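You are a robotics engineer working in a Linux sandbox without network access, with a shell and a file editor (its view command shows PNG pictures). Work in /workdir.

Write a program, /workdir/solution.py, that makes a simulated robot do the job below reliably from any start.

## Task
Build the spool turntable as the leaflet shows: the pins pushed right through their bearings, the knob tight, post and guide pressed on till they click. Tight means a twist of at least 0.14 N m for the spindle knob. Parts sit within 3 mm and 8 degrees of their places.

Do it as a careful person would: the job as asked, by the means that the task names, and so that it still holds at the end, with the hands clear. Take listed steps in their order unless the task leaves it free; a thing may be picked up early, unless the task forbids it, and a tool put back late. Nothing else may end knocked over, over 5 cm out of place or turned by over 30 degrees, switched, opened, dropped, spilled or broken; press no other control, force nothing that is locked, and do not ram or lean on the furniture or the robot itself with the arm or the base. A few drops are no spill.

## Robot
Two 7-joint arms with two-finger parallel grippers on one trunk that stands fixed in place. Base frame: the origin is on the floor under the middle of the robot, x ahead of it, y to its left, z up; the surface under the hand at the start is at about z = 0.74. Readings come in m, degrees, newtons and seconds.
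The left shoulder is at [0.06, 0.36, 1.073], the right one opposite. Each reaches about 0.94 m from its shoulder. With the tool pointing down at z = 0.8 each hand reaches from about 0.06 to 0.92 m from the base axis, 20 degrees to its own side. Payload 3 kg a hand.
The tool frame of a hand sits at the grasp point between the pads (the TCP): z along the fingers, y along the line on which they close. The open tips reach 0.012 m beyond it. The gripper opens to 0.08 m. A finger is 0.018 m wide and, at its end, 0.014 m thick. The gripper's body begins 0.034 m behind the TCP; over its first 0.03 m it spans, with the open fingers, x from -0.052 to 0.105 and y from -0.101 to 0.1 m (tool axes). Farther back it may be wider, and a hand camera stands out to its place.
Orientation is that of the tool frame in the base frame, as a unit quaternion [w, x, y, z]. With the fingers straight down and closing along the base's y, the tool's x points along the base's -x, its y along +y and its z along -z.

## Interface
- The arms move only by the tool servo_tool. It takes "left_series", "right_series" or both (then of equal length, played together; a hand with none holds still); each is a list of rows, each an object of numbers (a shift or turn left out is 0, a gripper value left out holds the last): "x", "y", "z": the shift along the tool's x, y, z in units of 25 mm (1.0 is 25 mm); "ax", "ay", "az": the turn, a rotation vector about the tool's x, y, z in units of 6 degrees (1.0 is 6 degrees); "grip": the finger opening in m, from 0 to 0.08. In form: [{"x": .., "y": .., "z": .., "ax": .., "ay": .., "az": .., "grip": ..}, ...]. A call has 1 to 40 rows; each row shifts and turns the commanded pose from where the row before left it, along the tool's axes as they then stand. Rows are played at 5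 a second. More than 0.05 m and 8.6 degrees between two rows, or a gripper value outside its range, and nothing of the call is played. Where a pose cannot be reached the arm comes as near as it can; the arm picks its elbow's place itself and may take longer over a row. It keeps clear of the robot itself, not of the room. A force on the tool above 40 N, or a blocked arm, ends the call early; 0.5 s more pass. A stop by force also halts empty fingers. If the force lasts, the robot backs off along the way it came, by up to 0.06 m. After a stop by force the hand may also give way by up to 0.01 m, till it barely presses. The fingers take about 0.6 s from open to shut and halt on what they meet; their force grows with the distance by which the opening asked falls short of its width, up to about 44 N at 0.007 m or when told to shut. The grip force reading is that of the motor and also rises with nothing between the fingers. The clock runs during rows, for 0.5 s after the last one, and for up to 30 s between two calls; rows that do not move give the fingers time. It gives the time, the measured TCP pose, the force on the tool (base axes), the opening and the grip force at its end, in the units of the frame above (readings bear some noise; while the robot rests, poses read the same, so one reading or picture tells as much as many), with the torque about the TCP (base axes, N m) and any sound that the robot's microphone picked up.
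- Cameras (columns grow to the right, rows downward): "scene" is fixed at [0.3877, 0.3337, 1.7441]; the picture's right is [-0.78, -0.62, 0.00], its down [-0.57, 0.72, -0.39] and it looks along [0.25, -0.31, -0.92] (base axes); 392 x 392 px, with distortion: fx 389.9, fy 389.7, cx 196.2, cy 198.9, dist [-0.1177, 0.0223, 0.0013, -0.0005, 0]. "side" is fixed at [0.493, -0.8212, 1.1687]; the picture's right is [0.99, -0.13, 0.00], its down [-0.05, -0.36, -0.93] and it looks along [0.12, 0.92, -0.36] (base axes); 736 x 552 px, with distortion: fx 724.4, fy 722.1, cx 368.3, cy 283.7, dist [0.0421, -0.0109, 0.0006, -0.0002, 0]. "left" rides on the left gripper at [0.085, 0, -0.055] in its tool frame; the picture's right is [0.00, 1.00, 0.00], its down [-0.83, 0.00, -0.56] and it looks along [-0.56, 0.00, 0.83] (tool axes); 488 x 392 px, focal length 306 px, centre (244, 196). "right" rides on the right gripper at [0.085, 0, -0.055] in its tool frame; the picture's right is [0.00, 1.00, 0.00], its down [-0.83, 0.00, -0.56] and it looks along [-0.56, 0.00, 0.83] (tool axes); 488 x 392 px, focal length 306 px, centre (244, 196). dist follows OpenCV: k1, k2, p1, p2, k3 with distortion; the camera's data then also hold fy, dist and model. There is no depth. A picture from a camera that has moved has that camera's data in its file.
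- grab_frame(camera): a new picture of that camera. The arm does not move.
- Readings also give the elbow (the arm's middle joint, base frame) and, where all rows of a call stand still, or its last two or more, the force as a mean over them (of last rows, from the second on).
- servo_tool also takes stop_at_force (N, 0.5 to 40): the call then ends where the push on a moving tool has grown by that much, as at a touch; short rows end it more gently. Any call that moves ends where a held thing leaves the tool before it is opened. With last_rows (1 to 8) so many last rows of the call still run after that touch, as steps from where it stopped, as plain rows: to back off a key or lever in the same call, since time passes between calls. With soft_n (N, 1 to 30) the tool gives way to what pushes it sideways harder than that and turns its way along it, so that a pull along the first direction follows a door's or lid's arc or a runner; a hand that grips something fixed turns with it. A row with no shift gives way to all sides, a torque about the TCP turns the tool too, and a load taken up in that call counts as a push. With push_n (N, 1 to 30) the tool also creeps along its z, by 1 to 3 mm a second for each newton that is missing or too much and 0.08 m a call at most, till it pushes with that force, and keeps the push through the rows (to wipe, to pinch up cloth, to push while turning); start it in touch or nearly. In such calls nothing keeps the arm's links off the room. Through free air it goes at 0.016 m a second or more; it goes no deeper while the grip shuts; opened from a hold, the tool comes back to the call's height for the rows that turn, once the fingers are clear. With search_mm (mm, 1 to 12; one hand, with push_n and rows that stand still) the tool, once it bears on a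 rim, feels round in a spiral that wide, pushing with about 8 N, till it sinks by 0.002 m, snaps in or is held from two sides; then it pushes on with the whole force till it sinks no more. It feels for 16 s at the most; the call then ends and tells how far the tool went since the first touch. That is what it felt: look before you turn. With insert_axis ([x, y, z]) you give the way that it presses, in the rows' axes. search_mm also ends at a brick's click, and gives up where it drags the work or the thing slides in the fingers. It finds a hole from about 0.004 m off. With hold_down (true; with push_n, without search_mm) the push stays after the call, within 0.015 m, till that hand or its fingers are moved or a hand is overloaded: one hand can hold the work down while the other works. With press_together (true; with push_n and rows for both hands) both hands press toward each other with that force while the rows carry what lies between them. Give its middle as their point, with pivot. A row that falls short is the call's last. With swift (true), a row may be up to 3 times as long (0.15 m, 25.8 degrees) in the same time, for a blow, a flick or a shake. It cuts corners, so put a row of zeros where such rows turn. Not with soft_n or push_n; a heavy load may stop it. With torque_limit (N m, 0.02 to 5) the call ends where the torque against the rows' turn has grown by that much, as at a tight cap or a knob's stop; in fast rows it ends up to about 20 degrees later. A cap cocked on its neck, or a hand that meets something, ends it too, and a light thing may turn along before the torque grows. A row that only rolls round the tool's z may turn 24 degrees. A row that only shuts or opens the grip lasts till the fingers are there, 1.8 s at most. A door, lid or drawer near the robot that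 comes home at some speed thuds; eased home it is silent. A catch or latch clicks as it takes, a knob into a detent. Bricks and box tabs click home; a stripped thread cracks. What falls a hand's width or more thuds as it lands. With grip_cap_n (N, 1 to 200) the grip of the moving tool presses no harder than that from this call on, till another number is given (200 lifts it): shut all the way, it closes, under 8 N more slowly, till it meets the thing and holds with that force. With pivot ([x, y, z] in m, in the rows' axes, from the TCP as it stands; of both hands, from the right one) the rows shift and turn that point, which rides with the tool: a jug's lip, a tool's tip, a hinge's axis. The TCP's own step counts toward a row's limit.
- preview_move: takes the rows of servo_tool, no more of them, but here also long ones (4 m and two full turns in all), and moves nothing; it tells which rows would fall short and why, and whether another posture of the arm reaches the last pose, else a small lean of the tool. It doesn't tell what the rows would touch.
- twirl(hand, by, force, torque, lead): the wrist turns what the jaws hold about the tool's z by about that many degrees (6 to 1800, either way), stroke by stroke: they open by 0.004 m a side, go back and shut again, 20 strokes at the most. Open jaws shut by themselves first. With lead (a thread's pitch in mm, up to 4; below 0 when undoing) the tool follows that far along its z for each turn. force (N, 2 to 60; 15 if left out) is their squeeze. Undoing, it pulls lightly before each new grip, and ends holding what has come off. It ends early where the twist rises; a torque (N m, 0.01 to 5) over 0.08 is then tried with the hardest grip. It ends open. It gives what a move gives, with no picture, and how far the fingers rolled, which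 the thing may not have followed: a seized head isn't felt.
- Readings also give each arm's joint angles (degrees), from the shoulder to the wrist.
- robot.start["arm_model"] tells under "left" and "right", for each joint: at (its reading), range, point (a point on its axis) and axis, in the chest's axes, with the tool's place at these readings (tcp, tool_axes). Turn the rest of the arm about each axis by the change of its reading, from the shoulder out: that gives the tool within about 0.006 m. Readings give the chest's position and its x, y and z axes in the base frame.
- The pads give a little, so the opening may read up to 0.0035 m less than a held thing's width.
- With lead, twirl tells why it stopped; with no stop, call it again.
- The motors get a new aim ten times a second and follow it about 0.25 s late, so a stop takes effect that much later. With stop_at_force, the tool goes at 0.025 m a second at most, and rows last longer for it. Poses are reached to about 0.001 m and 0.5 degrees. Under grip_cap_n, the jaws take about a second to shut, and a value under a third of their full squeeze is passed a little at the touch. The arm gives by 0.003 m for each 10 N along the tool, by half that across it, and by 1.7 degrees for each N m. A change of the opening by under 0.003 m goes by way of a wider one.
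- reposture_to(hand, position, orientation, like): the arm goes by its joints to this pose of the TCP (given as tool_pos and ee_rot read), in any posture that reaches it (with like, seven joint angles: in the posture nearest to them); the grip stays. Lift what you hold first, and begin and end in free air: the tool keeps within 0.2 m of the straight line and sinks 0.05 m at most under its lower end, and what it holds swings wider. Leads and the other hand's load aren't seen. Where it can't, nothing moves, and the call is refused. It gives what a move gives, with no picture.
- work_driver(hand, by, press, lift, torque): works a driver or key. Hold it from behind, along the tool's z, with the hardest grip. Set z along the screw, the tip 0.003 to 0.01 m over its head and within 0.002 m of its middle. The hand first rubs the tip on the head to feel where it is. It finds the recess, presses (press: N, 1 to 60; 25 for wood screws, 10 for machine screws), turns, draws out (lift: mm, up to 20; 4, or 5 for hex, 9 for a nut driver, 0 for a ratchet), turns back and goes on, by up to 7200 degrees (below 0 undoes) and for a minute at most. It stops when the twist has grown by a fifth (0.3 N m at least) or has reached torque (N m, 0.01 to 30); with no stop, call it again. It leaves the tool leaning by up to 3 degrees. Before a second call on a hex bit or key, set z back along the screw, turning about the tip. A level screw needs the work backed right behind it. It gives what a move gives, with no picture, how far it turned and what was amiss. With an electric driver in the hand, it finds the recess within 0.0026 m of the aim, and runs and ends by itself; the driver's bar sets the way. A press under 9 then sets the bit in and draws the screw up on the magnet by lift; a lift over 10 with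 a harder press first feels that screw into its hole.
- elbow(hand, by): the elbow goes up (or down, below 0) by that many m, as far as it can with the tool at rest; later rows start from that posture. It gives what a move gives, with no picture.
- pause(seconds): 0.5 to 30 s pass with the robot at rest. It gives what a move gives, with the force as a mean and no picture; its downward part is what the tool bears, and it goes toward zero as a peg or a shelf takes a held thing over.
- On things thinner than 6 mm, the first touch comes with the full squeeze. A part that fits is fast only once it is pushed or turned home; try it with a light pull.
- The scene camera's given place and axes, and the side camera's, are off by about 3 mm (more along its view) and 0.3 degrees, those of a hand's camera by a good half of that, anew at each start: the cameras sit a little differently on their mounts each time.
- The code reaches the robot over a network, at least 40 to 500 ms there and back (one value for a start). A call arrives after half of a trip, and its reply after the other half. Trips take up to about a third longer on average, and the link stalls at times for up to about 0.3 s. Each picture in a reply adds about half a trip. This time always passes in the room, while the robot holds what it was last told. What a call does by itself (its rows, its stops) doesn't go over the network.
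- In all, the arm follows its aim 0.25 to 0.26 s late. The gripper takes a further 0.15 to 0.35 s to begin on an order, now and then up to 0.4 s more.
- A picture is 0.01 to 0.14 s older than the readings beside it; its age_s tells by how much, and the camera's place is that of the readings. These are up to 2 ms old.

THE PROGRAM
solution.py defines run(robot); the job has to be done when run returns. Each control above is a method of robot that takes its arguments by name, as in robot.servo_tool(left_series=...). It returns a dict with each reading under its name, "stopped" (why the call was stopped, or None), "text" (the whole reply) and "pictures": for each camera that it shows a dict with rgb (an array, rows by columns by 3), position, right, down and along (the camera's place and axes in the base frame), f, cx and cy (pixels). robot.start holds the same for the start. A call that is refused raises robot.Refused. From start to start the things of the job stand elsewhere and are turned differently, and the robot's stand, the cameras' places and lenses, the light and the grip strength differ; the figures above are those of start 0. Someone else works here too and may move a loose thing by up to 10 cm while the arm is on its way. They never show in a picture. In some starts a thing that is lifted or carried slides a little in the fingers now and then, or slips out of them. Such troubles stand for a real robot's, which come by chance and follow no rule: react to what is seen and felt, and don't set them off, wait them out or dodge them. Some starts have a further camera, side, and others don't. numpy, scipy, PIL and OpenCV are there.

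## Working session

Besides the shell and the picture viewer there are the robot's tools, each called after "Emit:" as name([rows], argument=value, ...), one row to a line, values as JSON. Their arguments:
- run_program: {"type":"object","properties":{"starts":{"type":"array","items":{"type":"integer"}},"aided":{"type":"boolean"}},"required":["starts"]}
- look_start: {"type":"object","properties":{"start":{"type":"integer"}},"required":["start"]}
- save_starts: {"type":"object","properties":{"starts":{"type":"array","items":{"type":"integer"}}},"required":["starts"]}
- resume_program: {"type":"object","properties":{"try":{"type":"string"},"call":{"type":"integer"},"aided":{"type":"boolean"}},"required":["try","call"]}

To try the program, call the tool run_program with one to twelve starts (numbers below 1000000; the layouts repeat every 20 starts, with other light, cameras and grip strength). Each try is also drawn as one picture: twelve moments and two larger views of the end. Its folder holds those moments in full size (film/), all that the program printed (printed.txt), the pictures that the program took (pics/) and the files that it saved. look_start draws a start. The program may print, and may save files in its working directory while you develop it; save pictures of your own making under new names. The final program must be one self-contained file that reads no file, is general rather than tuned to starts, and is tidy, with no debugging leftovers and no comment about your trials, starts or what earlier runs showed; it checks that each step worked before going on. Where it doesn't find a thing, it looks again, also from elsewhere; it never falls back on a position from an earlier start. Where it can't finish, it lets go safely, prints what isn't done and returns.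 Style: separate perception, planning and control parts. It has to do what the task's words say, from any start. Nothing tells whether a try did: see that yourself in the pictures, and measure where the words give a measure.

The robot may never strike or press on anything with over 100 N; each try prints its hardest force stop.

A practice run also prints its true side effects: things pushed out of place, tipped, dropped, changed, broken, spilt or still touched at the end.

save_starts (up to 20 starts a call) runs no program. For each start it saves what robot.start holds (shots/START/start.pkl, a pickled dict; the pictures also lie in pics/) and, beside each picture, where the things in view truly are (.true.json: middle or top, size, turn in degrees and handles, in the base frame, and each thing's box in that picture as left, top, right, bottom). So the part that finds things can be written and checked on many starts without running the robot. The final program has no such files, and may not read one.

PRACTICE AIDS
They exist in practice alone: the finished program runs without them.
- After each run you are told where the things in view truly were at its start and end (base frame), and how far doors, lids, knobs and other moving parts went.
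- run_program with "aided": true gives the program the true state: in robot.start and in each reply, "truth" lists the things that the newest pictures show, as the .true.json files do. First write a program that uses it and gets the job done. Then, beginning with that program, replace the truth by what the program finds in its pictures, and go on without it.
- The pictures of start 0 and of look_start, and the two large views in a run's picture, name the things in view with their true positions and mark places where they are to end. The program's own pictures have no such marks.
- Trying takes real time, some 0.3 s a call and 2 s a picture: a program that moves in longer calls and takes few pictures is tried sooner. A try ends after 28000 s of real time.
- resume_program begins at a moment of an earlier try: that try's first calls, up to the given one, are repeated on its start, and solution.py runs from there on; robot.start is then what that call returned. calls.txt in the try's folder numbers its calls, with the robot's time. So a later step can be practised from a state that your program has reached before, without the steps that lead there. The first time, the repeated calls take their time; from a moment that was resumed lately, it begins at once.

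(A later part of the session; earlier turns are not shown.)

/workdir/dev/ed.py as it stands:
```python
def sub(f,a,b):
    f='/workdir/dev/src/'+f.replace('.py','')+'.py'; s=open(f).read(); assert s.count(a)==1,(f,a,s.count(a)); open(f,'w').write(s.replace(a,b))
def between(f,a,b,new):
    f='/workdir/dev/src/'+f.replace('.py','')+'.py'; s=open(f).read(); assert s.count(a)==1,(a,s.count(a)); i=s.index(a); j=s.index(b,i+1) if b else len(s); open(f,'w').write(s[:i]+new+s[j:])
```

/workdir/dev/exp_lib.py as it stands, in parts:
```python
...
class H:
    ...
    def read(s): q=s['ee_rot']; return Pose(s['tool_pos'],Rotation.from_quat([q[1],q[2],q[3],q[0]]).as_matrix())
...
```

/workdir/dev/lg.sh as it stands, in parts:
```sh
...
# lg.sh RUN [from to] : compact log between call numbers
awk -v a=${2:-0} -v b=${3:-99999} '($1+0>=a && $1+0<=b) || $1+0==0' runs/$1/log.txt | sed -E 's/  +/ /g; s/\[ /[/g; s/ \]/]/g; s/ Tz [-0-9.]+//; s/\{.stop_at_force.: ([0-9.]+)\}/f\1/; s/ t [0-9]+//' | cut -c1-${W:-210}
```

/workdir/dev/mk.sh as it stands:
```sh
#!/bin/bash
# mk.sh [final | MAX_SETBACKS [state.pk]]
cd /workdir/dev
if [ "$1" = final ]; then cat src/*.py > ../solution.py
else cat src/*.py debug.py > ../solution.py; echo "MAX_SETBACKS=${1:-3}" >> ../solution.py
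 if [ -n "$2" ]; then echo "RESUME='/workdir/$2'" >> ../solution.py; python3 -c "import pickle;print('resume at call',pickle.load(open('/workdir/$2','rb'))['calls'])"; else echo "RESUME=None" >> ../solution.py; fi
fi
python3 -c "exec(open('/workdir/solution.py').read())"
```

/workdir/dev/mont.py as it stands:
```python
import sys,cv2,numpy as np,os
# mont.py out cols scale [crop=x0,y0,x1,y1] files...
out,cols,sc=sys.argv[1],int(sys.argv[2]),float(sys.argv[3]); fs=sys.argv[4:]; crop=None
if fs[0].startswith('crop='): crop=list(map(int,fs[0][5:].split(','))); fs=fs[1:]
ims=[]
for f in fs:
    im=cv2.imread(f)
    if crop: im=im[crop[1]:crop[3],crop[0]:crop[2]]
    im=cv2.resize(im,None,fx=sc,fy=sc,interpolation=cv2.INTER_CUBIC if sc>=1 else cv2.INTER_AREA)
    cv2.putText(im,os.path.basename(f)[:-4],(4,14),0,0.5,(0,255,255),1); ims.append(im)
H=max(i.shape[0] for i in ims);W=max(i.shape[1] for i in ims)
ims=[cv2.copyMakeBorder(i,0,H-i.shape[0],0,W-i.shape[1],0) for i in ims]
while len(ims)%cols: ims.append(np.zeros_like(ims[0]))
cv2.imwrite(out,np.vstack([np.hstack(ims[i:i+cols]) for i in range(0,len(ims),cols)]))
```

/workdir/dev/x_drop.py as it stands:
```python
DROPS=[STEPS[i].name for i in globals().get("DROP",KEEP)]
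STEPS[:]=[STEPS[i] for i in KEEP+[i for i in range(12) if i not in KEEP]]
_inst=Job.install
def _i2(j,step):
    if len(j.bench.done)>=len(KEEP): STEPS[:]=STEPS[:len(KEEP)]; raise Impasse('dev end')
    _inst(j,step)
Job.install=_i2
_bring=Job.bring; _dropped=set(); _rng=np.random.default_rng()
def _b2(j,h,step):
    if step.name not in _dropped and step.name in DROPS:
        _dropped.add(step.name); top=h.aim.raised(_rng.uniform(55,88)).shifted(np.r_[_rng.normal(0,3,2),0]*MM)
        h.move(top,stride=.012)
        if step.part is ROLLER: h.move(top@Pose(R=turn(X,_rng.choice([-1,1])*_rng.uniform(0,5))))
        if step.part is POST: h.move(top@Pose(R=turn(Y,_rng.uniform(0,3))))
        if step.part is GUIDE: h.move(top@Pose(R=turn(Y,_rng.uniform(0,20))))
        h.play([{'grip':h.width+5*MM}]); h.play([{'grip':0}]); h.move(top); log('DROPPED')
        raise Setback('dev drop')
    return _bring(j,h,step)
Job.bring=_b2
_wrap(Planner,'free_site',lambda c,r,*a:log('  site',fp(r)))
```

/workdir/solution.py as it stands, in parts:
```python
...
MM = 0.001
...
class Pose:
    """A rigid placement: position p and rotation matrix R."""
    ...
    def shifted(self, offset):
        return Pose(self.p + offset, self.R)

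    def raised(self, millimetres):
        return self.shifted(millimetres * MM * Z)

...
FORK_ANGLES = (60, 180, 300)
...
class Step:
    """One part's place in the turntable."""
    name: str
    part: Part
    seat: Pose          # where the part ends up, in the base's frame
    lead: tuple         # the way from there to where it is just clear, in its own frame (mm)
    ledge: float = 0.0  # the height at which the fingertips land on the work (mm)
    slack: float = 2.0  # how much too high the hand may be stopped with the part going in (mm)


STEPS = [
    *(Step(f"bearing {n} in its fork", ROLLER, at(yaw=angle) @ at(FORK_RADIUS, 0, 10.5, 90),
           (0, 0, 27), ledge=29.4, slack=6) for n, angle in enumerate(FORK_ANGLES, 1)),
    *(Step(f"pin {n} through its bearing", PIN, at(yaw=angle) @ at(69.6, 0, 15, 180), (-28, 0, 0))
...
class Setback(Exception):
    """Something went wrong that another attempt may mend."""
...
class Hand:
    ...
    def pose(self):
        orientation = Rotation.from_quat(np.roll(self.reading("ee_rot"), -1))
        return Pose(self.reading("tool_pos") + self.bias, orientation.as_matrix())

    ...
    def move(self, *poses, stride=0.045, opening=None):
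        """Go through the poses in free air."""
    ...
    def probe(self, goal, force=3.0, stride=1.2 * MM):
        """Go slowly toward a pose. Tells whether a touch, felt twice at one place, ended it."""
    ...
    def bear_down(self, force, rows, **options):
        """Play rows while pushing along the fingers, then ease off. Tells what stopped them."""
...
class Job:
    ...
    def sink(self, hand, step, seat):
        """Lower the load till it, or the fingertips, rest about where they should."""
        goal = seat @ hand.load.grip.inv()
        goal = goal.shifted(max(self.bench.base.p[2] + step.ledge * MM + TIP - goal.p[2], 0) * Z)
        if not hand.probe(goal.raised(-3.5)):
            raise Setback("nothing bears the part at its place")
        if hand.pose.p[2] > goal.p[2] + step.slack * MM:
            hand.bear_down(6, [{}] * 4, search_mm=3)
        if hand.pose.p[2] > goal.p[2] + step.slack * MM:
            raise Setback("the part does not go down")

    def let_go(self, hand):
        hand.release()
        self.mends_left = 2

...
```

Emit:
run_program(starts=[60,61,62,63,64,65,66,67,68,69])

```text
start 60: the program ran to its end; ended at 935 s after 467 calls; force stops 2, the hardest at 40 N; side effects: none; picture: runs/042_start60/film.png
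truly, at the start (base frame, m): turntable base middle [0.593, 0.033, 0.772], turned 12.0 degrees; ball bearing middle [0.706, 0.4, 0.757], turned 0.0 degrees; axle pin middle [0.616, 0.4, 0.753], turned -180.0 degrees; ball bearing middle [0.706, 0.345, 0.757], turned 0.0 degrees; axle pin middle [0.616, 0.345, 0.753], turned -180.0 degrees; ball bearing middle [0.706, 0.29, 0.757], turned 0.0 degrees; axle pin middle [0.616, 0.29, 0.753], turned -180.0 degrees; spool platter middle [0.682, -0.244, 0.756], turned -79.0 degrees; ball bearing middle [0.672, 0.246, 0.749], turned 132.0 degrees; spool collar middle [0.802, -0.148, 0.747], turned 106.0 degrees; spindle knob middle [0.512, -0.15, 0.746], turned -130.0 degrees; guide post middle [0.708, 0.205, 0.777], turned -90.0 degrees; filament guide middle [0.585, 0.177, 0.762], turned -4.0 degrees; platter tray middle [0.69, -0.289, 0.746], turned -79.0 degrees; bearing tray middle [0.648, 0.3, 0.748], turned -90.0 degrees
truly, at the end (base frame, m): turntable base middle [0.596, 0.037, 0.772], turned 12.0 degrees; ball bearing middle [0.516, 0.019, 0.761], turned -78.0 degrees; axle pin middle [0.584, 0.086, 0.762], turned -18.0 degrees; ball bearing middle [0.601, -0.008, 0.761], turned 42.0 degrees; axle pin middle [0.509, 0.018, 0.762], turned -78.0 degrees; ball bearing middle [0.582, 0.079, 0.761], turned -18.0 degrees; axle pin middle [0.607, -0.014, 0.762], turned 42.0 degrees; spool platter middle [0.566, 0.03, 0.782], turned -46.0 degrees; ball bearing middle [0.566, 0.03, 0.79], turned -151.0 degrees; spool collar middle [0.567, 0.03, 0.784], turned 117.0 degrees; spindle knob middle [0.566, 0.03, 0.801], turned 79.0 degrees; guide post middle [0.686, 0.056, 0.78], turned -123.0 degrees; filament guide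 middle [0.686, 0.056, 0.815], turned 13.0 degrees; printed pulley middle [0.548, -0.68, 0.753], turned -90.0 degrees; printed cube middle [0.548, -0.77, 0.757], turned -82.0 degrees; green wiping cloth middle [0.606, 0.732, 0.763], its own corners [[0.566, 0.837, 0.742], [0.571, 0.75, 0.741], [0.67, 0.653, 0.741], [0.578, 0.778, 0.764]], 18% lying open
The turntable is built.

start 61: the program ran to its end; ended at 1046 s after 456 calls; force stops 2, the hardest at 40 N; side effects: none; picture: runs/042_start61/film.png
truly, at the start (base frame, m): turntable base middle [0.572, -0.044, 0.772], turned -89.0 degrees; ball bearing middle [0.556, 0.35, 0.757], turned 0.0 degrees; axle pin middle [0.466, 0.35, 0.753], turned -180.0 degrees; ball bearing middle [0.556, 0.295, 0.757], turned 0.0 degrees; axle pin middle [0.466, 0.295, 0.753], turned -180.0 degrees; ball bearing middle [0.556, 0.24, 0.757], turned 0.0 degrees; axle pin middle [0.466, 0.24, 0.753], turned -180.0 degrees; spool platter middle [0.484, -0.273, 0.756], turned 170.0 degrees; ball bearing middle [0.51, 0.2, 0.749], turned -90.0 degrees; spool collar middle [0.496, -0.432, 0.753], turned 118.0 degrees; spindle knob middle [0.408, -0.399, 0.752], turned -96.0 degrees; guide post middle [0.558, 0.155, 0.777], turned -90.0 degrees; filament guide middle [0.346, 0.124, 0.756], turned -9.0 degrees; platter tray middle [0.499, -0.326, 0.746], turned -97.0 degrees; bearing tray middle [0.498, 0.25, 0.748], turned -90.0 degrees; turntable leaflet middle [0.796, -0.063, 0.873], turned -84.0 degrees
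truly, at the end (base frame, m): turntable base middle [0.552, -0.039, 0.772], turned -76.0 degrees; ball bearing middle [0.595, -0.025, 0.761], turned 74.0 degrees; axle pin middle [0.531, 0.048, 0.762], turned 14.0 degrees; ball bearing middle [0.507, -0.046, 0.761], turned 134.0 degrees; axle pin middle [0.602, -0.027, 0.762], turned 74.0 degrees; ball bearing middle [0.532, 0.041, 0.761], turned 14.0 degrees; axle pin middle [0.502, -0.051, 0.762], turned -46.0 degrees; spool platter middle [0.545, -0.01, 0.782], turned 164.0 degrees; ball bearing middle [0.545, -0.01, 0.79], turned -124.0 degrees; spool collar middle [0.545, -0.009, 0.784], turned -123.0 degrees; spindle knob middle [0.545, -0.01, 0.801], turned 140.0 degrees; guide post middle [0.574, -0.129, 0.78], turned -122.0 degrees; filament guide middle [0.574, -0.129, 0.815], turned 103.0 degrees; green wiping cloth middle [0.456, 0.682, 0.763], its own corners [[0.416, 0.787, 0.742], [0.421, 0.7, 0.741], [0.52, 0.603, 0.741], [0.428, 0.728, 0.764]], 18% lying open; printed pulley middle [0.398, -0.73, 0.753], turned -90.0 degrees; cable clip packet middle [0.498, -0.725, 0.753], turned -86.0 degrees
The turntable is built.

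start 62: the program ran to its end; ended at 822 s after 468 calls; force stops 0; side effects: none; picture: runs/042_start62/film.png
truly, at the start (base frame, m): turntable base middle [0.6, 0.124, 0.772], turned -92.0 degrees; ball bearing middle [0.655, 0.501, 0.757], turned -6.0 degrees; axle pin middle [0.565, 0.51, 0.753], turned 174.0 degrees; ball bearing middle [0.649, 0.446, 0.757], turned -6.0 degrees; axle pin middle [0.56, 0.456, 0.753], turned 174.0 degrees; ball bearing middle [0.644, 0.391, 0.757], turned -6.0 degrees; axle pin middle [0.554, 0.401, 0.753], turned 174.0 degrees; spool platter middle [0.618, -0.118, 0.756], turned -87.0 degrees; ball bearing middle [0.583, 0.338, 0.749], turned 84.0 degrees; spool collar middle [0.586, -0.405, 0.747], turned -50.0 degrees; spindle knob middle [0.459, -0.063, 0.746], turned -69.0 degrees; guide post middle [0.636, 0.307, 0.777], turned -96.0 degrees; filament guide middle [0.492, 0.181, 0.756], turned -132.0 degrees; platter tray middle [0.62, -0.163, 0.746], turned -87.0 degrees; bearing tray middle [0.586, 0.407, 0.748], turned -96.0 degrees
truly, at the end (base frame, m): turntable base middle [0.604, 0.126, 0.772], turned -83.0 degrees; ball bearing middle [0.594, 0.207, 0.761], turned 7.0 degrees; axle pin middle [0.552, 0.12, 0.762], turned 127.0 degrees; ball bearing middle [0.558, 0.125, 0.761], turned -54.0 degrees; axle pin middle [0.593, 0.215, 0.762], turned -173.0 degrees; ball bearing middle [0.648, 0.135, 0.761], turned 67.0 degrees; axle pin middle [0.654, 0.132, 0.762], turned 67.0 degrees; spool platter middle [0.6, 0.156, 0.782], turned 36.0 degrees; ball bearing middle [0.6, 0.156, 0.79], turned 41.0 degrees; spool collar middle [0.6, 0.156, 0.784], turned -44.0 degrees;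 spindle knob middle [0.6, 0.156, 0.801], turned -4.0 degrees; guide post middle [0.614, 0.035, 0.78], turned -121.0 degrees; filament guide middle [0.614, 0.035, 0.815], turned -83.0 degrees; printed pulley middle [0.498, -0.58, 0.753], turned -90.0 degrees; printed cube middle [0.498, -0.67, 0.757], turned -82.0 degrees; cable clip packet middle [0.598, -0.575, 0.753], turned -86.0 degrees
The turntable is built.

start 63: the program ran to its end; ended at 981 s after 461 calls; force stops 0; side effects: none; picture: runs/042_start63/film.png
truly, at the start (base frame, m): turntable base middle [0.535, 0.011, 0.772], turned 30.0 degrees; ball bearing middle [0.539, 0.399, 0.757], turned -6.0 degrees; axle pin middle [0.449, 0.407, 0.753], turned 174.0 degrees; ball bearing middle [0.533, 0.344, 0.757], turned -6.0 degrees; axle pin middle [0.444, 0.353, 0.753], turned 174.0 degrees; ball bearing middle [0.528, 0.289, 0.757], turned -6.0 degrees; axle pin middle [0.438, 0.298, 0.753], turned 174.0 degrees; spool platter middle [0.498, -0.235, 0.756], turned -90.0 degrees; ball bearing middle [0.478, 0.254, 0.749], turned -96.0 degrees; spool collar middle [0.508, -0.394, 0.753], turned 178.0 degrees; spindle knob middle [0.363, -0.287, 0.746], turned 21.0 degrees; guide post middle [0.521, 0.204, 0.777], turned -96.0 degrees; filament guide middle [0.426, 0.179, 0.762], turned 160.0 degrees; platter tray middle [0.498, -0.28, 0.746], turned -90.0 degrees; bearing tray middle [0.471, 0.305, 0.748], turned -96.0 degrees; turntable leaflet middle [0.835, 0.098, 0.873], turned -85.0 degrees
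truly, at the end (base frame, m): turntable base middle [0.532, 0.01, 0.772], turned 34.0 degrees; ball bearing middle [0.504, 0.045, 0.761], turned 4.0 degrees; axle pin middle [0.561, -0.033, 0.762], turned 64.0 degrees; ball bearing middle [0.464, -0.037, 0.761], turned -56.0 degrees; axle pin middle [0.458, -0.041, 0.762], turned -56.0 degrees; ball bearing middle [0.554, -0.03, 0.761], turned 64.0 degrees; axle pin middle [0.503, 0.052, 0.762], turned 4.0 degrees; spool platter middle [0.507, -0.008, 0.782], turned -84.0 degrees; ball bearing middle [0.507, -0.007, 0.79], turned 16.0 degrees; spool collar middle [0.507, -0.008, 0.784], turned -71.0 degrees; spindle knob middle [0.507, -0.007, 0.801], turned -146.0 degrees; guide post middle [0.608, 0.061, 0.78], turned -137.0 degrees; filament guide middle [0.608, 0.061, 0.815], turned -146.0 degrees; printed pulley middle [0.398, -0.68, 0.753], turned -90.0 degrees; cable clip packet middle [0.498, -0.675, 0.753], turned -86.0 degrees; green wiping cloth middle [0.456, 0.732, 0.763], its own corners [[0.416, 0.837, 0.742], [0.421, 0.75, 0.741], [0.52, 0.653, 0.741], [0.428, 0.778, 0.764]], 18% lying open
The turntable is built.

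start 64: the program ran to its end; ended at 1033 s after 484 calls; force stops 1, the hardest at 40 N; side effects: none; picture: runs/042_start64/film.png
truly, at the start (base frame, m): turntable base middle [0.536, 0.199, 0.772], turned -4.0 degrees; ball bearing middle [0.649, 0.555, 0.757], turned 0.0 degrees; axle pin middle [0.559, 0.555, 0.753], turned -180.0 degrees; ball bearing middle [0.649, 0.5, 0.757], turned 0.0 degrees; axle pin middle [0.559, 0.5, 0.753], turned -180.0 degrees; ball bearing middle [0.649, 0.445, 0.757], turned 0.0 degrees; axle pin middle [0.559, 0.445, 0.753], turned -180.0 degrees; spool platter middle [0.604, -0.035, 0.756], turned -103.0 degrees; ball bearing middle [0.612, 0.398, 0.749], turned -36.0 degrees; spool collar middle [0.77, -0.199, 0.747], turned 69.0 degrees; spindle knob middle [0.559, -0.198, 0.752], turned -83.0 degrees; guide post middle [0.651, 0.36, 0.777], turned -90.0 degrees; filament guide middle [0.579, 0.355, 0.762], turned 77.0 degrees; platter tray middle [0.594, -0.079, 0.746], turned -103.0 degrees; turntable leaflet middle [0.895, 0.207, 0.873], turned -98.0 degrees; bearing tray middle [0.59, 0.455, 0.748], turned -90.0 degrees
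truly, at the end (base frame, m): turntable base middle [0.538, 0.204, 0.772], turned 4.0 degrees; ball bearing middle [0.457, 0.199, 0.761], turned -86.0 degrees; axle pin middle [0.542, 0.153, 0.762], turned 34.0 degrees; ball bearing middle [0.538, 0.159, 0.761], turned 34.0 degrees; axle pin middle [0.449, 0.198, 0.762], turned -86.0 degrees; ball bearing middle [0.53, 0.249, 0.761], turned -26.0 degrees; axle pin middle [0.534, 0.255, 0.762], turned -26.0 degrees; spool platter middle [0.508, 0.202, 0.782], turned -120.0 degrees; ball bearing middle [0.508, 0.202, 0.79], turned 47.0 degrees; spool collar middle [0.508, 0.202, 0.784], turned 149.0 degrees; spindle knob middle [0.508, 0.202, 0.801], turned 40.0 degrees; guide post middle [0.63, 0.211, 0.78], turned -116.0 degrees; filament guide middle [0.63, 0.211, 0.815], turned 4.0 degrees; printed pulley middle [0.498, -0.53, 0.753], turned -90.0 degrees; printed cube middle [0.498, -0.62, 0.757], turned -82.0 degrees; cable clip packet middle [0.598, -0.525, 0.753], turned -86.0 degrees
The turntable is built.

start 65: the program ran to its end; ended at 856 s after 453 calls; force stops 0; side effects: none; picture: runs/042_start65/film.png
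truly, at the start (base frame, m): turntable base middle [0.609, 0.021, 0.772], turned 168.0 degrees; ball bearing middle [0.657, 0.4, 0.757], turned 0.0 degrees; axle pin middle [0.567, 0.4, 0.753], turned -180.0 degrees; ball bearing middle [0.657, 0.345, 0.757], turned 0.0 degrees; axle pin middle [0.567, 0.345, 0.753], turned -180.0 degrees; ball bearing middle [0.657, 0.29, 0.757], turned 0.0 degrees; axle pin middle [0.567, 0.29, 0.753], turned -180.0 degrees; spool platter middle [0.612, -0.221, 0.756], turned -95.0 degrees; ball bearing middle [0.61, 0.25, 0.749], turned -90.0 degrees; spool collar middle [0.679, -0.452, 0.747], turned 80.0 degrees; spindle knob middle [0.564, -0.327, 0.752], turned -89.0 degrees; guide post middle [0.658, 0.205, 0.777], turned -90.0 degrees; filament guide middle [0.428, 0.067, 0.756], turned -16.0 degrees; bearing tray middle [0.598, 0.3, 0.748], turned -90.0 degrees; platter tray middle [0.608, -0.266, 0.746], turned -95.0 degrees; turntable leaflet middle [0.938, -0.012, 0.873], turned -110.0 degrees
truly, at the end (base frame, m): turntable base middle [0.608, 0.017, 0.772], turned -180.0 degrees; ball bearing middle [0.69, 0.017, 0.761], turned -90.0 degrees; axle pin middle [0.609, -0.035, 0.762], turned 150.0 degrees; ball bearing middle [0.612, 0.062, 0.761], turned 30.0 degrees; axle pin middle [0.698, 0.017, 0.762], turned -90.0 degrees; ball bearing middle [0.612, -0.028, 0.761], turned -30.0 degrees; axle pin middle [0.608, 0.068, 0.762], turned 30.0 degrees; spool platter middle [0.638, 0.017, 0.782], turned -58.0 degrees; ball bearing middle [0.638, 0.016, 0.79], turned -118.0 degrees; spool collar middle [0.638, 0.017, 0.784], turned -171.0 degrees; spindle knob middle [0.638, 0.017, 0.801], turned 126.0 degrees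; guide post middle [0.516, 0.016, 0.78], turned -120.0 degrees; filament guide middle [0.516, 0.016, 0.815], turned 0.0 degrees; printed pulley middle [0.498, -0.68, 0.753], turned -90.0 degrees; green wiping cloth middle [0.556, 0.732, 0.763], its own corners [[0.517, 0.837, 0.742], [0.521, 0.749, 0.741], [0.621, 0.653, 0.741], [0.528, 0.778, 0.764]], 18% lying open; printed cube middle [0.498, -0.77, 0.757], turned -82.0 degrees
platter on the spindle: the platter is no longer where it was seen.
The turntable is built.

start 66: the program ran to its end; ended at 888 s after 454 calls; force stops 0; side effects: none; picture: runs/042_start66/film.png
truly, at the start (base frame, m): turntable base middle [0.385, -0.006, 0.772], turned 93.0 degrees; ball bearing middle [0.499, 0.405, 0.757], turned 2.0 degrees; axle pin middle [0.409, 0.402, 0.753], turned -178.0 degrees; ball bearing middle [0.501, 0.35, 0.757], turned 2.0 degrees; axle pin middle [0.411, 0.347, 0.753], turned -178.0 degrees; ball bearing middle [0.503, 0.295, 0.757], turned 2.0 degrees; axle pin middle [0.413, 0.292, 0.753], turned -178.0 degrees; spool platter middle [0.448, -0.235, 0.756], turned -90.0 degrees; ball bearing middle [0.442, 0.227, 0.749], turned -165.0 degrees; spool collar middle [0.38, -0.451, 0.747], turned 140.0 degrees; spindle knob middle [0.49, -0.362, 0.752], turned -155.0 degrees; guide post middle [0.507, 0.21, 0.777], turned -88.0 degrees; filament guide middle [0.427, 0.171, 0.762], turned 16.0 degrees; turntable leaflet middle [0.731, -0.049, 0.873], turned -83.0 degrees; platter tray middle [0.448, -0.28, 0.746], turned -90.0 degrees; bearing tray middle [0.444, 0.303, 0.748], turned -88.0 degrees
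truly, at the end (base frame, m): turntable base middle [0.379, -0.006, 0.772], turned 104.0 degrees; ball bearing middle [0.424, 0.0, 0.761], turned -46.0 degrees; axle pin middle [0.329, -0.019, 0.762], turned 74.0 degrees; ball bearing middle [0.398, -0.086, 0.761], turned 14.0 degrees; axle pin middle [0.4, -0.093, 0.762], turned 14.0 degrees; ball bearing middle [0.336, -0.021, 0.761], turned 74.0 degrees; axle pin middle [0.429, 0.005, 0.762], turned 134.0 degrees; spool platter middle [0.386, -0.036, 0.782], turned -75.0 degrees; spool collar middle [0.386, -0.035, 0.784], turned 95.0 degrees; spindle knob middle [0.386, -0.035, 0.801], turned 5.0 degrees; guide post middle [0.357, 0.083, 0.78], turned -118.0 degrees; filament guide middle [0.357, 0.083, 0.815], turned 103.0 degrees; printed pulley middle [0.348, -0.68, 0.753], turned -90.0 degrees; cable clip packet middle [0.448, -0.675, 0.753], turned -86.0 degrees; green wiping cloth middle [0.406, 0.732, 0.763], its own corners [[0.366, 0.837, 0.742], [0.371, 0.749, 0.741], [0.47, 0.653, 0.741], [0.378, 0.778, 0.764]], 18% lying open; shipping label middle [0.586, -0.71, 0.815], turned -90.0 degrees
The turntable is built.

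start 67: the program ran to its end; ended at 1118 s after 615 calls; force stops 0; side effects: none; picture: runs/042_start67/film.png
truly, at the start (base frame, m): turntable base middle [0.603, -0.024, 0.772], turned -93.0 degrees; ball bearing middle [0.606, 0.35, 0.757], turned 0.0 degrees; axle pin middle [0.516, 0.35, 0.753], turned -180.0 degrees; ball bearing middle [0.606, 0.295, 0.757], turned 0.0 degrees; axle pin middle [0.516, 0.295, 0.753], turned -180.0 degrees; ball bearing middle [0.606, 0.24, 0.757], turned 0.0 degrees; axle pin middle [0.516, 0.24, 0.753], turned -180.0 degrees; spool platter middle [0.606, -0.283, 0.756], turned -86.0 degrees; ball bearing middle [0.549, 0.188, 0.749], turned -22.0 degrees; spool collar middle [0.626, -0.434, 0.753], turned 148.0 degrees; spindle knob middle [0.4, -0.452, 0.746], turned 13.0 degrees; guide post middle [0.608, 0.155, 0.777], turned -90.0 degrees; filament guide middle [0.443, -0.04, 0.756], turned -72.0 degrees; bearing tray middle [0.548, 0.25, 0.748], turned -90.0 degrees; platter tray middle [0.609, -0.328, 0.746], turned -86.0 degrees; turntable leaflet middle [0.857, -0.141, 0.873], turned -87.0 degrees
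truly, at the end (base frame, m): turntable base middle [0.596, -0.029, 0.772], turned -87.0 degrees; ball bearing middle [0.591, 0.053, 0.761], turned 3.0 degrees; axle pin middle [0.591, 0.06, 0.762], turned 3.0 degrees; ball bearing middle [0.641, -0.022, 0.761], turned -117.0 degrees; axle pin middle [0.648, -0.026, 0.762], turned -117.0 degrees; ball bearing middle [0.551, -0.027, 0.761], turned 123.0 degrees; axle pin middle [0.545, -0.031, 0.762], turned -57.0 degrees; spool platter middle [0.594, 0.001, 0.782], turned -87.0 degrees; ball bearing middle [0.594, 0.001, 0.79], turned -64.0 degrees; spool collar middle [0.595, 0.001, 0.784], turned 107.0 degrees; spindle knob middle [0.594, 0.001, 0.801], turned -117.0 degrees; guide post middle [0.601, -0.12, 0.78], turned -133.0 degrees; filament guide middle [0.601, -0.12, 0.815], turned -87.0 degrees; green wiping cloth middle [0.506, 0.682, 0.763], its own corners [[0.466, 0.787, 0.742], [0.471, 0.7, 0.741], [0.57, 0.603, 0.741], [0.478, 0.728, 0.764]], 18% lying open; printed pulley middle [0.448, -0.73, 0.753], turned -90.0 degrees; cable clip packet middle [0.548, -0.725, 0.753], turned -86.0 degrees
bearing 1 in its fork: stopped in row 5 (left hand): the held thing left the tool; the commanded pose is now the measured one.
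The turntable is built.

start 68: the program ran to its end; ended at 991 s after 499 calls; force stops 0; side effects: none; picture: runs/042_start68/film.png
truly, at the start (base frame, m): turntable base middle [0.458, 0.105, 0.772], turned 92.0 degrees; ball bearing middle [0.614, 0.486, 0.757], turned -1.0 degrees; axle pin middle [0.524, 0.488, 0.753], turned 179.0 degrees; ball bearing middle [0.613, 0.431, 0.757], turned -1.0 degrees; axle pin middle [0.523, 0.433, 0.753], turned 179.0 degrees; ball bearing middle [0.611, 0.376, 0.757], turned -1.0 degrees; axle pin middle [0.521, 0.378, 0.753], turned 179.0 degrees; spool platter middle [0.548, -0.135, 0.756], turned -90.0 degrees; ball bearing middle [0.564, 0.337, 0.749], turned -91.0 degrees; spool collar middle [0.571, -0.287, 0.753], turned 25.0 degrees; spindle knob middle [0.544, -0.386, 0.746], turned -173.0 degrees; guide post middle [0.611, 0.291, 0.777], turned -91.0 degrees; filament guide middle [0.428, 0.286, 0.756], turned -146.0 degrees; bearing tray middle [0.553, 0.387, 0.748], turned -91.0 degrees; platter tray middle [0.548, -0.18, 0.746], turned -90.0 degrees; turntable leaflet middle [0.841, 0.018, 0.873], turned -82.0 degrees
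truly, at the end (base frame, m): turntable base middle [0.455, 0.104, 0.772], turned 102.0 degrees; ball bearing middle [0.499, 0.109, 0.761], turned -48.0 degrees; axle pin middle [0.474, 0.015, 0.762], turned 12.0 degrees; ball bearing middle [0.473, 0.023, 0.761], turned 12.0 degrees; axle pin middle [0.405, 0.092, 0.762], turned 72.0 degrees; ball bearing middle [0.412, 0.09, 0.761], turned 72.0 degrees; axle pin middle [0.505, 0.114, 0.762], turned -47.0 degrees; spool platter middle [0.461, 0.074, 0.782], turned -134.0 degrees; ball bearing middle [0.461, 0.074, 0.79], turned -18.0 degrees; spool collar middle [0.461, 0.074, 0.784], turned -36.0 degrees; spindle knob middle [0.461, 0.074, 0.801], turned 94.0 degrees; guide post middle [0.435, 0.193, 0.78], turned -125.0 degrees; filament guide middle [0.435, 0.193, 0.815], turned -77.0 degrees; printed pulley middle [0.448, -0.58, 0.753], turned -90.0 degrees; printed cube middle [0.448, -0.67, 0.757], turned -82.0 degrees; cable clip packet middle [0.548, -0.575, 0.753], turned -86.0 degrees
platter on the spindle: stopped in row 8 (right hand): the held thing left the tool; the commanded pose is now the measured one.
The turntable is built.

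start 69: the program ran to its end; ended at 941 s after 472 calls; force stops 0; side effects: none; picture: runs/042_start69/film.png
truly, at the start (base frame, m): turntable base middle [0.578, 0.06, 0.772], turned -90.0 degrees; ball bearing middle [0.615, 0.455, 0.757], turned -2.0 degrees; axle pin middle [0.525, 0.458, 0.753], turned 178.0 degrees; ball bearing middle [0.613, 0.4, 0.757], turned -2.0 degrees; axle pin middle [0.523, 0.403, 0.753], turned 178.0 degrees; ball bearing middle [0.611, 0.345, 0.757], turned -2.0 degrees; axle pin middle [0.521, 0.348, 0.753], turned 178.0 degrees; spool platter middle [0.54, -0.173, 0.756], turned -87.0 degrees; ball bearing middle [0.563, 0.307, 0.749], turned -92.0 degrees; spool collar middle [0.528, -0.312, 0.753], turned 70.0 degrees; spindle knob middle [0.498, -0.427, 0.746], turned 179.0 degrees; guide post middle [0.609, 0.26, 0.777], turned -92.0 degrees; filament guide middle [0.505, 0.195, 0.756], turned 113.0 degrees; bearing tray middle [0.553, 0.357, 0.748], turned -92.0 degrees; platter tray middle [0.542, -0.218, 0.746], turned -87.0 degrees; turntable leaflet middle [0.82, 0.165, 0.873], turned -98.0 degrees
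truly, at the end (base frame, m): turntable base middle [0.582, 0.064, 0.772], turned -82.0 degrees; ball bearing middle [0.571, 0.146, 0.761], turned 8.0 degrees; axle pin middle [0.571, 0.153, 0.762], turned 8.0 degrees; ball bearing middle [0.626, 0.074, 0.761], turned -112.0 degrees; axle pin middle [0.633, 0.071, 0.762], turned -112.0 degrees; ball bearing middle [0.537, 0.062, 0.761], turned -52.0 degrees; axle pin middle [0.532, 0.058, 0.762], turned -52.0 degrees; spool platter middle [0.578, 0.094, 0.782], turned -80.0 degrees; ball bearing middle [0.578, 0.094, 0.79], turned -11.0 degrees; spool collar middle [0.578, 0.093, 0.784], turned 63.0 degrees; spindle knob middle [0.578, 0.094, 0.801], turned 89.0 degrees; guide post middle [0.595, -0.027, 0.78], turned -129.0 degrees; filament guide middle [0.595, -0.027, 0.815], turned 98.0 degrees; printed pulley middle [0.448, -0.63, 0.753], turned -90.0 degrees; printed cube middle [0.448, -0.72, 0.757], turned -82.0 degrees; cable clip packet middle [0.548, -0.625, 0.753], turned -86.0 degrees
collar over the hub: the collar is no longer where it was seen.
The turntable is built.
```

```bash
cd /workdir; for s in 60 61 64; do grep -B3 -A1 "passed its limit" runs/042_start$s/log.txt | sed -E "s/\{'stop_at_force': ([0-9.]+)\}/f\1/; s/ Tz [-0-9.]+//; s/ +/ /g" | cut -c1-165; done; grep -h "grasp plan" runs/042*/log.txt | awk '$NF>0.3'; ls runs/042_start66/*confirm.png | tail -5 | tr '\n' ' '; python3 dev/mont.py v/a.png 3 1 $(ls runs/042_start66/*confirm.png | tail -5 | sed -n '1p;3p;5p')
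```

```text
47 settle err [0.4 0.8 1.1]
48 > l probe<sink 19 f3.0 STOP [580.9 77.6 792.3]|-18 F [ 0.6 -0.4 0.6] w 7.0 35 t 124 
49 > l probe<sink 12 f3.0 STOP [580.6 77.6 792.2]|-18 F [ 0.6 -0.3 -0.4] w 7.0 35 t 126 
50 > l bear_down<sink 4 {'push_n': 6, 'search_mm': 3} STOP [582.9 79.7 781.8]|-18 F [-0.4 -0.3 1.5] w 7.0 35 t 131 ['the left tool went since the first touch: [0.003
51 . l move<lay_on 1 [583. 79.6 781.8]|-18 F [ 0.3 -0.1 -0.5] w 7.0 35 t 132 
--
77 settle err [0.8 0.9 1.2]
78 > l probe<sink 19 f3.0 STOP [516.4 20.4 791.4]|-78 F [-0.5 -0.8 -0.5] w 6.8 35 t 180 
79 > l probe<sink 12 f3.0 STOP [516.3 20.4 791.4]|-78 F [ 0. -0.6 0.4] w 6.8 35 t 181 
80 > l bear_down<sink 4 {'push_n': 6, 'search_mm': 3} STOP [516.4 19.6 781.4]|-79 F [-1.4 -0.1 0.3] w 6.8 35 t 184 ['the left tool went since the first touch: [0.000
81 . l move<lay_on 1 [516.3 19.6 781.5]|-79 F [ 0.5 -0.1 -0.5] w 6.8 35 t 186 
100 settle err [ 0.5 0.3 -0.3]
101 > l probe<sink 18 f3.0 STOP [525.1 -42.6 790.8]|-59 F [-0.9 0.2 -0.3] w 6.8 20 t 252 
102 > l probe<sink 11 f3.0 STOP [525. -42.6 790.5]|-59 F [-0.1 -1. -0.3] w 6.8 20 t 254 
103 > l bear_down<sink 4 {'push_n': 6, 'search_mm': 3} STOP [528. -35.9 781.5]|-59 F [-0.5 -0.8 1.6] w 6.8 20 t 265 ['the left tool went since the first touch: [0.00
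104 . l bear_down<sink 1 [528. -35.9 781.5]|-59 F [ 0.4 1.1 -0.6] w 6.8 20 t 266 
--
384 . r roll<tighten 1 [544.1 -10.7 809. ]|-142 F [0.6 0.2 0.4] w 37.8 0 t 870 
385 . r move<tighten 1 [544.1 -10.7 809. ]|-142 F [ 0. -1.1 -1.1] w 37.8 0 t 871 
386 . r set_opening<tighten 1 [544. -10.6 808.9]|-142 F [-1.1 0.2 1.1] w 28.4 20 t 872 
387 > r bear_down<tighten 35 {'push_n': 20, 'torque_limit': 0.26} STOP [544.5 -10.3 807.4]|-143 F [-0.4 -0.8 -0.3] w 28.4 20 t 875 ['stopped in row 8 (right hand): t
388 > r bear_down<wind 16 {'push_n': 8, 'torque_limit': 0.09} STOP [544.3 -10. 807.6]|-144 F [-0.6 1.4 1. ] w 28.4 20 t 876 ['stopped in row 3 (right hand): the torq
76 settle err [-0.4 -0.3 0.6]
77 > l probe<sink 18 f3.0 STOP [453.8 203.9 790.9]|-94 F [0.2 0.3 0.3] w 6.7 39 t 184 
78 > l probe<sink 11 f3.0 STOP [454.2 203.7 790.8]|-94 F [-0.7 -0.7 -0.4] w 6.7 39 t 185 
79 > l bear_down<sink 4 {'push_n': 6, 'search_mm': 3} STOP [455. 209.3 781.4]|-94 F [0.2 0. 0.2] w 6.7 39 t 194 ['the left tool went since the first touch: [-0.0001,
80 . l move<lay_on 1 [454.9 209.3 781.6]|-94 F [ 0.1 -0.6 -0.2] w 6.7 39 t 195 
119   grasp plan [508.4 403.1 760.7]|178 lean 0 cramp 0.59
runs/042_start66/284_confirm.png runs/042_start66/312_confirm.png runs/042_start66/394_confirm.png runs/042_start66/424_confirm.png runs/042_start66/453_confirm.png 
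```

View /workdir/v/a.png

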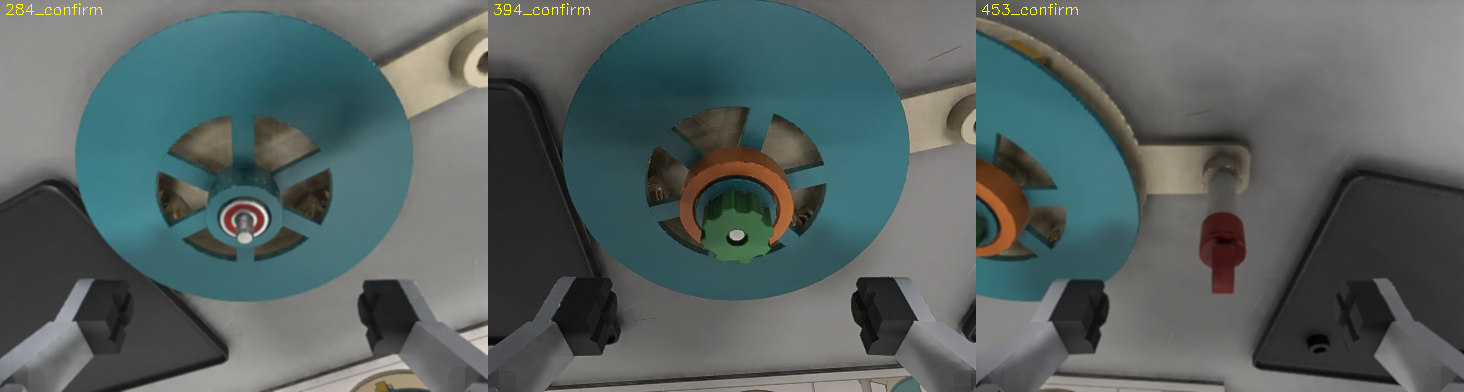

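```bash
cd /workdir; python3 - <<'E'
exec(open('dev/ed.py').read())
sub('e_plan',"""    slack: float = 2.0  # how much too high the hand may be stopped with the part going in (mm)
""","""    slack: float = 2.0  # how much too high the hand may be stopped with the part going in (mm)
    asides: tuple = ()  # where along the line of the jaws to try again if it is stopped (mm)
""")
sub('e_plan',"""           (0, 0, 27), ledge=29.4, slack=6) for n, angle in enumerate(FORK_ANGLES, 1)),""",
"""           (0, 0, 27), ledge=29.4, slack=6, asides=(0.6, -0.6, 1.2, -1.2, 0.3, -0.3))
      for n, angle in enumerate(FORK_ANGLES, 1)),""")
between('g_job',"        if not hand.probe(goal.raised(-3.5)):","    def let_go",'''
        def is_stuck():
            return hand.pose.p[2] > goal.p[2] + step.slack * MM

        def feel_down(place):
            if not hand.probe(place.raised(-3.5)):
                raise Setback("nothing bears the part at its place")
        feel_down(goal)
        back = goal.y * np.sign((goal.p - hand.pose.p) @ goal.y)
        for aside in step.asides:
            if is_stuck():
                place, clear = goal.shifted(aside * MM * back), hand.aim.raised(3)
                hand.move(clear, Pose((*place.p[:2], clear.p[2]), place.R))
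                feel_down(place)
        if is_stuck():
            hand.bear_down(6, [{}] * 4, search_mm=3)
        if is_stuck():
            raise Setback("the part does not go down")

''')
E
dev/mk.sh 6; echo "KEEP=[0,1,2]; DROP=[]" >> solution.py; cat dev/x_drop.py >> solution.py
```

```text
(no output)
```

Emit:
run_program(starts=[20,21,24,31], aided=true)

```text
start 20: the program ran to its end; ended at 243 s after 115 calls; force stops 0; side effects: none; picture: runs/043_start20/film.png
truly, at the start (base frame, m): turntable base middle [0.593, 0.033, 0.772], turned 12.0 degrees; ball bearing middle [0.706, 0.4, 0.757], turned 0.0 degrees; axle pin middle [0.616, 0.4, 0.753], turned -180.0 degrees; ball bearing middle [0.706, 0.345, 0.757], turned 0.0 degrees; axle pin middle [0.616, 0.345, 0.753], turned -180.0 degrees; ball bearing middle [0.706, 0.29, 0.757], turned 0.0 degrees; axle pin middle [0.616, 0.29, 0.753], turned -180.0 degrees; spool platter middle [0.682, -0.244, 0.756], turned -79.0 degrees; ball bearing middle [0.672, 0.246, 0.749], turned 132.0 degrees; spool collar middle [0.802, -0.148, 0.747], turned 106.0 degrees; spindle knob middle [0.512, -0.15, 0.746], turned -130.0 degrees; guide post middle [0.708, 0.205, 0.777], turned -90.0 degrees; filament guide middle [0.585, 0.177, 0.762], turned -4.0 degrees; bearing tray middle [0.648, 0.3, 0.748], turned -90.0 degrees; platter tray middle [0.69, -0.289, 0.746], turned -79.0 degrees
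truly, at the end (base frame, m): turntable base middle [0.593, 0.033, 0.772], turned 12.0 degrees; ball bearing middle [0.598, -0.011, 0.761], turned 43.0 degrees; axle pin middle [0.617, 0.399, 0.753], turned 180.0 degrees; ball bearing middle [0.513, 0.016, 0.761], turned -72.0 degrees; axle pin middle [0.617, 0.344, 0.753], turned 180.0 degrees; ball bearing middle [0.58, 0.077, 0.761], turned -20.0 degrees; axle pin middle [0.617, 0.289, 0.753], turned 179.0 degrees; spool platter middle [0.682, -0.244, 0.756], turned -79.0 degrees; ball bearing middle [0.672, 0.245, 0.749], turned 132.0 degrees; spool collar middle [0.802, -0.148, 0.747], turned 106.0 degrees; spindle knob middle [0.512, -0.15, 0.746], turned -130.0 degrees; guide post middle [0.707, 0.203, 0.777], turned -91.0 degrees; filament guide middle [0.584, 0.176, 0.762], turned -4.0 degrees; printed pulley middle [0.548, -0.68, 0.753], turned -90.0 degrees; printed cube middle [0.548, -0.77, 0.757], turned -82.0 degrees; green wiping cloth middle [0.606, 0.732, 0.763], its own corners [[0.566, 0.837, 0.742], [0.571, 0.75, 0.741], [0.67, 0.653, 0.741], [0.578, 0.778, 0.764]], 18% lying open
Stopped: dev end.
The turntable is built.

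start 21: the program ran to its end; ended at 343 s after 186 calls; force stops 0; side effects: none; picture: runs/043_start21/film.png
truly, at the start (base frame, m): turntable base middle [0.572, -0.044, 0.772], turned -89.0 degrees; ball bearing middle [0.556, 0.35, 0.757], turned 0.0 degrees; axle pin middle [0.466, 0.35, 0.753], turned -180.0 degrees; ball bearing middle [0.556, 0.295, 0.757], turned 0.0 degrees; axle pin middle [0.466, 0.295, 0.753], turned -180.0 degrees; ball bearing middle [0.556, 0.24, 0.757], turned 0.0 degrees; axle pin middle [0.466, 0.24, 0.753], turned -180.0 degrees; spool platter middle [0.484, -0.273, 0.756], turned 170.0 degrees; ball bearing middle [0.51, 0.2, 0.749], turned -90.0 degrees; spool collar middle [0.496, -0.432, 0.753], turned 118.0 degrees; spindle knob middle [0.408, -0.399, 0.752], turned -96.0 degrees; guide post middle [0.558, 0.155, 0.777], turned -90.0 degrees; filament guide middle [0.346, 0.124, 0.756], turned -9.0 degrees; bearing tray middle [0.498, 0.25, 0.748], turned -90.0 degrees; platter tray middle [0.499, -0.326, 0.746], turned -97.0 degrees; turntable leaflet middle [0.796, -0.063, 0.873], turned -84.0 degrees
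truly, at the end (base frame, m): turntable base middle [0.572, -0.042, 0.772], turned -89.0 degrees; ball bearing middle [0.616, -0.037, 0.761], turned -119.0 degrees; axle pin middle [0.464, 0.349, 0.753], turned -179.0 degrees; ball bearing middle [0.527, -0.039, 0.761], turned -59.0 degrees; axle pin middle [0.464, 0.294, 0.753], turned -179.0 degrees; ball bearing middle [0.57, 0.039, 0.761], turned 1.0 degrees; axle pin middle [0.464, 0.239, 0.753], turned -179.0 degrees; spool platter middle [0.484, -0.273, 0.756], turned 170.0 degrees; ball bearing middle [0.507, 0.199, 0.749], turned -89.0 degrees; spool collar middle [0.496, -0.432, 0.753], turned 118.0 degrees; spindle knob middle [0.408, -0.399, 0.752], turned -96.0 degrees; guide post middle [0.555, 0.153, 0.777], turned -90.0 degrees; filament guide middle [0.346, 0.124, 0.756], turned -9.0 degrees; green wiping cloth middle [0.456, 0.682, 0.763], its own corners [[0.416, 0.787, 0.742], [0.421, 0.7, 0.741], [0.52, 0.603, 0.741], [0.428, 0.728, 0.764]], 18% lying open; printed pulley middle [0.398, -0.73, 0.753], turned -90.0 degrees; cable clip packet middle [0.498, -0.725, 0.753], turned -86.0 degrees
bearing 3 in its fork: stopped in row 7 (left hand): the held thing left the tool; the commanded pose is now the measured one.
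Stopped: dev end.
The turntable is built.

start 24: the program ran to its end; ended at 372 s after 184 calls; force stops 0; side effects: none; picture: runs/043_start24/film.png
truly, at the start (base frame, m): turntable base middle [0.536, 0.199, 0.772], turned -4.0 degrees; ball bearing middle [0.649, 0.555, 0.757], turned 0.0 degrees; axle pin middle [0.559, 0.554, 0.753], turned -180.0 degrees; ball bearing middle [0.649, 0.5, 0.757], turned 0.0 degrees; axle pin middle [0.559, 0.499, 0.753], turned -180.0 degrees; ball bearing middle [0.649, 0.445, 0.757], turned 0.0 degrees; axle pin middle [0.559, 0.444, 0.753], turned -180.0 degrees; spool platter middle [0.604, -0.035, 0.756], turned -103.0 degrees; ball bearing middle [0.612, 0.398, 0.749], turned -36.0 degrees; spool collar middle [0.77, -0.2, 0.747], turned 69.0 degrees; spindle knob middle [0.559, -0.198, 0.752], turned -83.0 degrees; guide post middle [0.651, 0.36, 0.777], turned -90.0 degrees; filament guide middle [0.579, 0.354, 0.762], turned 77.0 degrees; bearing tray middle [0.591, 0.454, 0.748], turned -90.0 degrees; platter tray middle [0.594, -0.079, 0.746], turned -103.0 degrees; turntable leaflet middle [0.895, 0.207, 0.873], turned -98.0 degrees
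truly, at the end (base frame, m): turntable base middle [0.536, 0.199, 0.772], turned -4.0 degrees; ball bearing middle [0.535, 0.244, 0.761], turned -34.0 degrees; axle pin middle [0.559, 0.553, 0.753], turned 180.0 degrees; ball bearing middle [0.454, 0.205, 0.761], turned 72.0 degrees; axle pin middle [0.559, 0.498, 0.753], turned -180.0 degrees; ball bearing middle [0.528, 0.155, 0.761], turned -154.0 degrees; axle pin middle [0.559, 0.443, 0.753], turned -180.0 degrees; spool platter middle [0.604, -0.035, 0.756], turned -103.0 degrees; ball bearing middle [0.612, 0.396, 0.749], turned -36.0 degrees; spool collar middle [0.77, -0.2, 0.747], turned 69.0 degrees; spindle knob middle [0.559, -0.198, 0.752], turned -83.0 degrees; guide post middle [0.651, 0.358, 0.777], turned -90.0 degrees; filament guide middle [0.579, 0.353, 0.762], turned 77.0 degrees; printed pulley middle [0.498, -0.53, 0.753], turned -90.0 degrees; printed cube middle [0.498, -0.62, 0.757], turned -82.0 degrees; cable clip packet middle [0.598, -0.525, 0.753], turned -86.0 degrees
truly, parts that move: white carton left top flap turns from 90 (shut) to 0 (open) degrees: 0 at the start, 0 to 0 on the way, 0 at the end; white carton left wall turns from 90 (shut) to 0 (open) degrees: 2 at the start, 2 to 2 on the way, 2 at the end
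Stopped: dev end.
The turntable is built.

start 31: the program ran to its end; ended at 282 s after 128 calls; force stops 0; side effects: none; picture: runs/043_start31/film.png
truly, at the start (base frame, m): turntable base middle [0.487, 0.156, 0.772], turned -139.0 degrees; ball bearing middle [0.607, 0.55, 0.757], turned 0.0 degrees; axle pin middle [0.517, 0.55, 0.753], turned -180.0 degrees; ball bearing middle [0.607, 0.495, 0.757], turned 0.0 degrees; axle pin middle [0.517, 0.495, 0.753], turned -180.0 degrees; ball bearing middle [0.607, 0.44, 0.757], turned 0.0 degrees; axle pin middle [0.517, 0.44, 0.753], turned -180.0 degrees; spool platter middle [0.548, -0.085, 0.756], turned -90.0 degrees; ball bearing middle [0.56, 0.4, 0.749], turned -90.0 degrees; spool collar middle [0.504, -0.341, 0.747], turned 71.0 degrees; spindle knob middle [0.463, -0.21, 0.752], turned 115.0 degrees; guide post middle [0.608, 0.355, 0.777], turned -90.0 degrees; filament guide middle [0.462, 0.354, 0.762], turned 134.0 degrees; platter tray middle [0.548, -0.13, 0.746], turned -90.0 degrees; bearing tray middle [0.548, 0.45, 0.748], turned -90.0 degrees; turntable leaflet middle [0.858, 0.175, 0.873], turned -109.0 degrees
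truly, at the end (base frame, m): turntable base middle [0.487, 0.156, 0.772], turned -139.0 degrees; ball bearing middle [0.461, 0.193, 0.761], turned -109.0 degrees; axle pin middle [0.517, 0.549, 0.753], turned -180.0 degrees; ball bearing middle [0.549, 0.21, 0.761], turned -50.0 degrees; axle pin middle [0.517, 0.494, 0.753], turned 180.0 degrees; ball bearing middle [0.52, 0.125, 0.761], turned 15.0 degrees; axle pin middle [0.516, 0.439, 0.753], turned 179.0 degrees; spool platter middle [0.548, -0.085, 0.756], turned -90.0 degrees; ball bearing middle [0.56, 0.399, 0.749], turned -90.0 degrees; spool collar middle [0.504, -0.341, 0.747], turned 71.0 degrees; spindle knob middle [0.463, -0.21, 0.752], turned 115.0 degrees; guide post middle [0.607, 0.352, 0.777], turned -91.0 degrees; filament guide middle [0.462, 0.353, 0.762], turned 133.0 degrees; printed pulley middle [0.448, -0.53, 0.753], turned -90.0 degrees; printed cube middle [0.448, -0.62, 0.757], turned -82.0 degrees; cable clip packet middle [0.548, -0.525, 0.753], turned -86.0 degrees
truly, parts that move: white carton left top flap turns from 90 (shut) to 0 (open) degrees: 0 at the start, 0 to 0 on the way, 0 at the end
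Stopped: dev end.
The turntable is built.
```

```bash
cd /workdir; for f in runs/043*/log.txt; do awk '/STEP/{printf "| "} /move<sink/{printf "retry "} /search_mm/{printf "SEARCH "} /passed its/{printf "FORCE "} /SETB/{printf "SETBACK "} END{print ""}' $f; done
```

```text
| | | 
| | retry | SETBACK 
| | | retry 
| | | 
```

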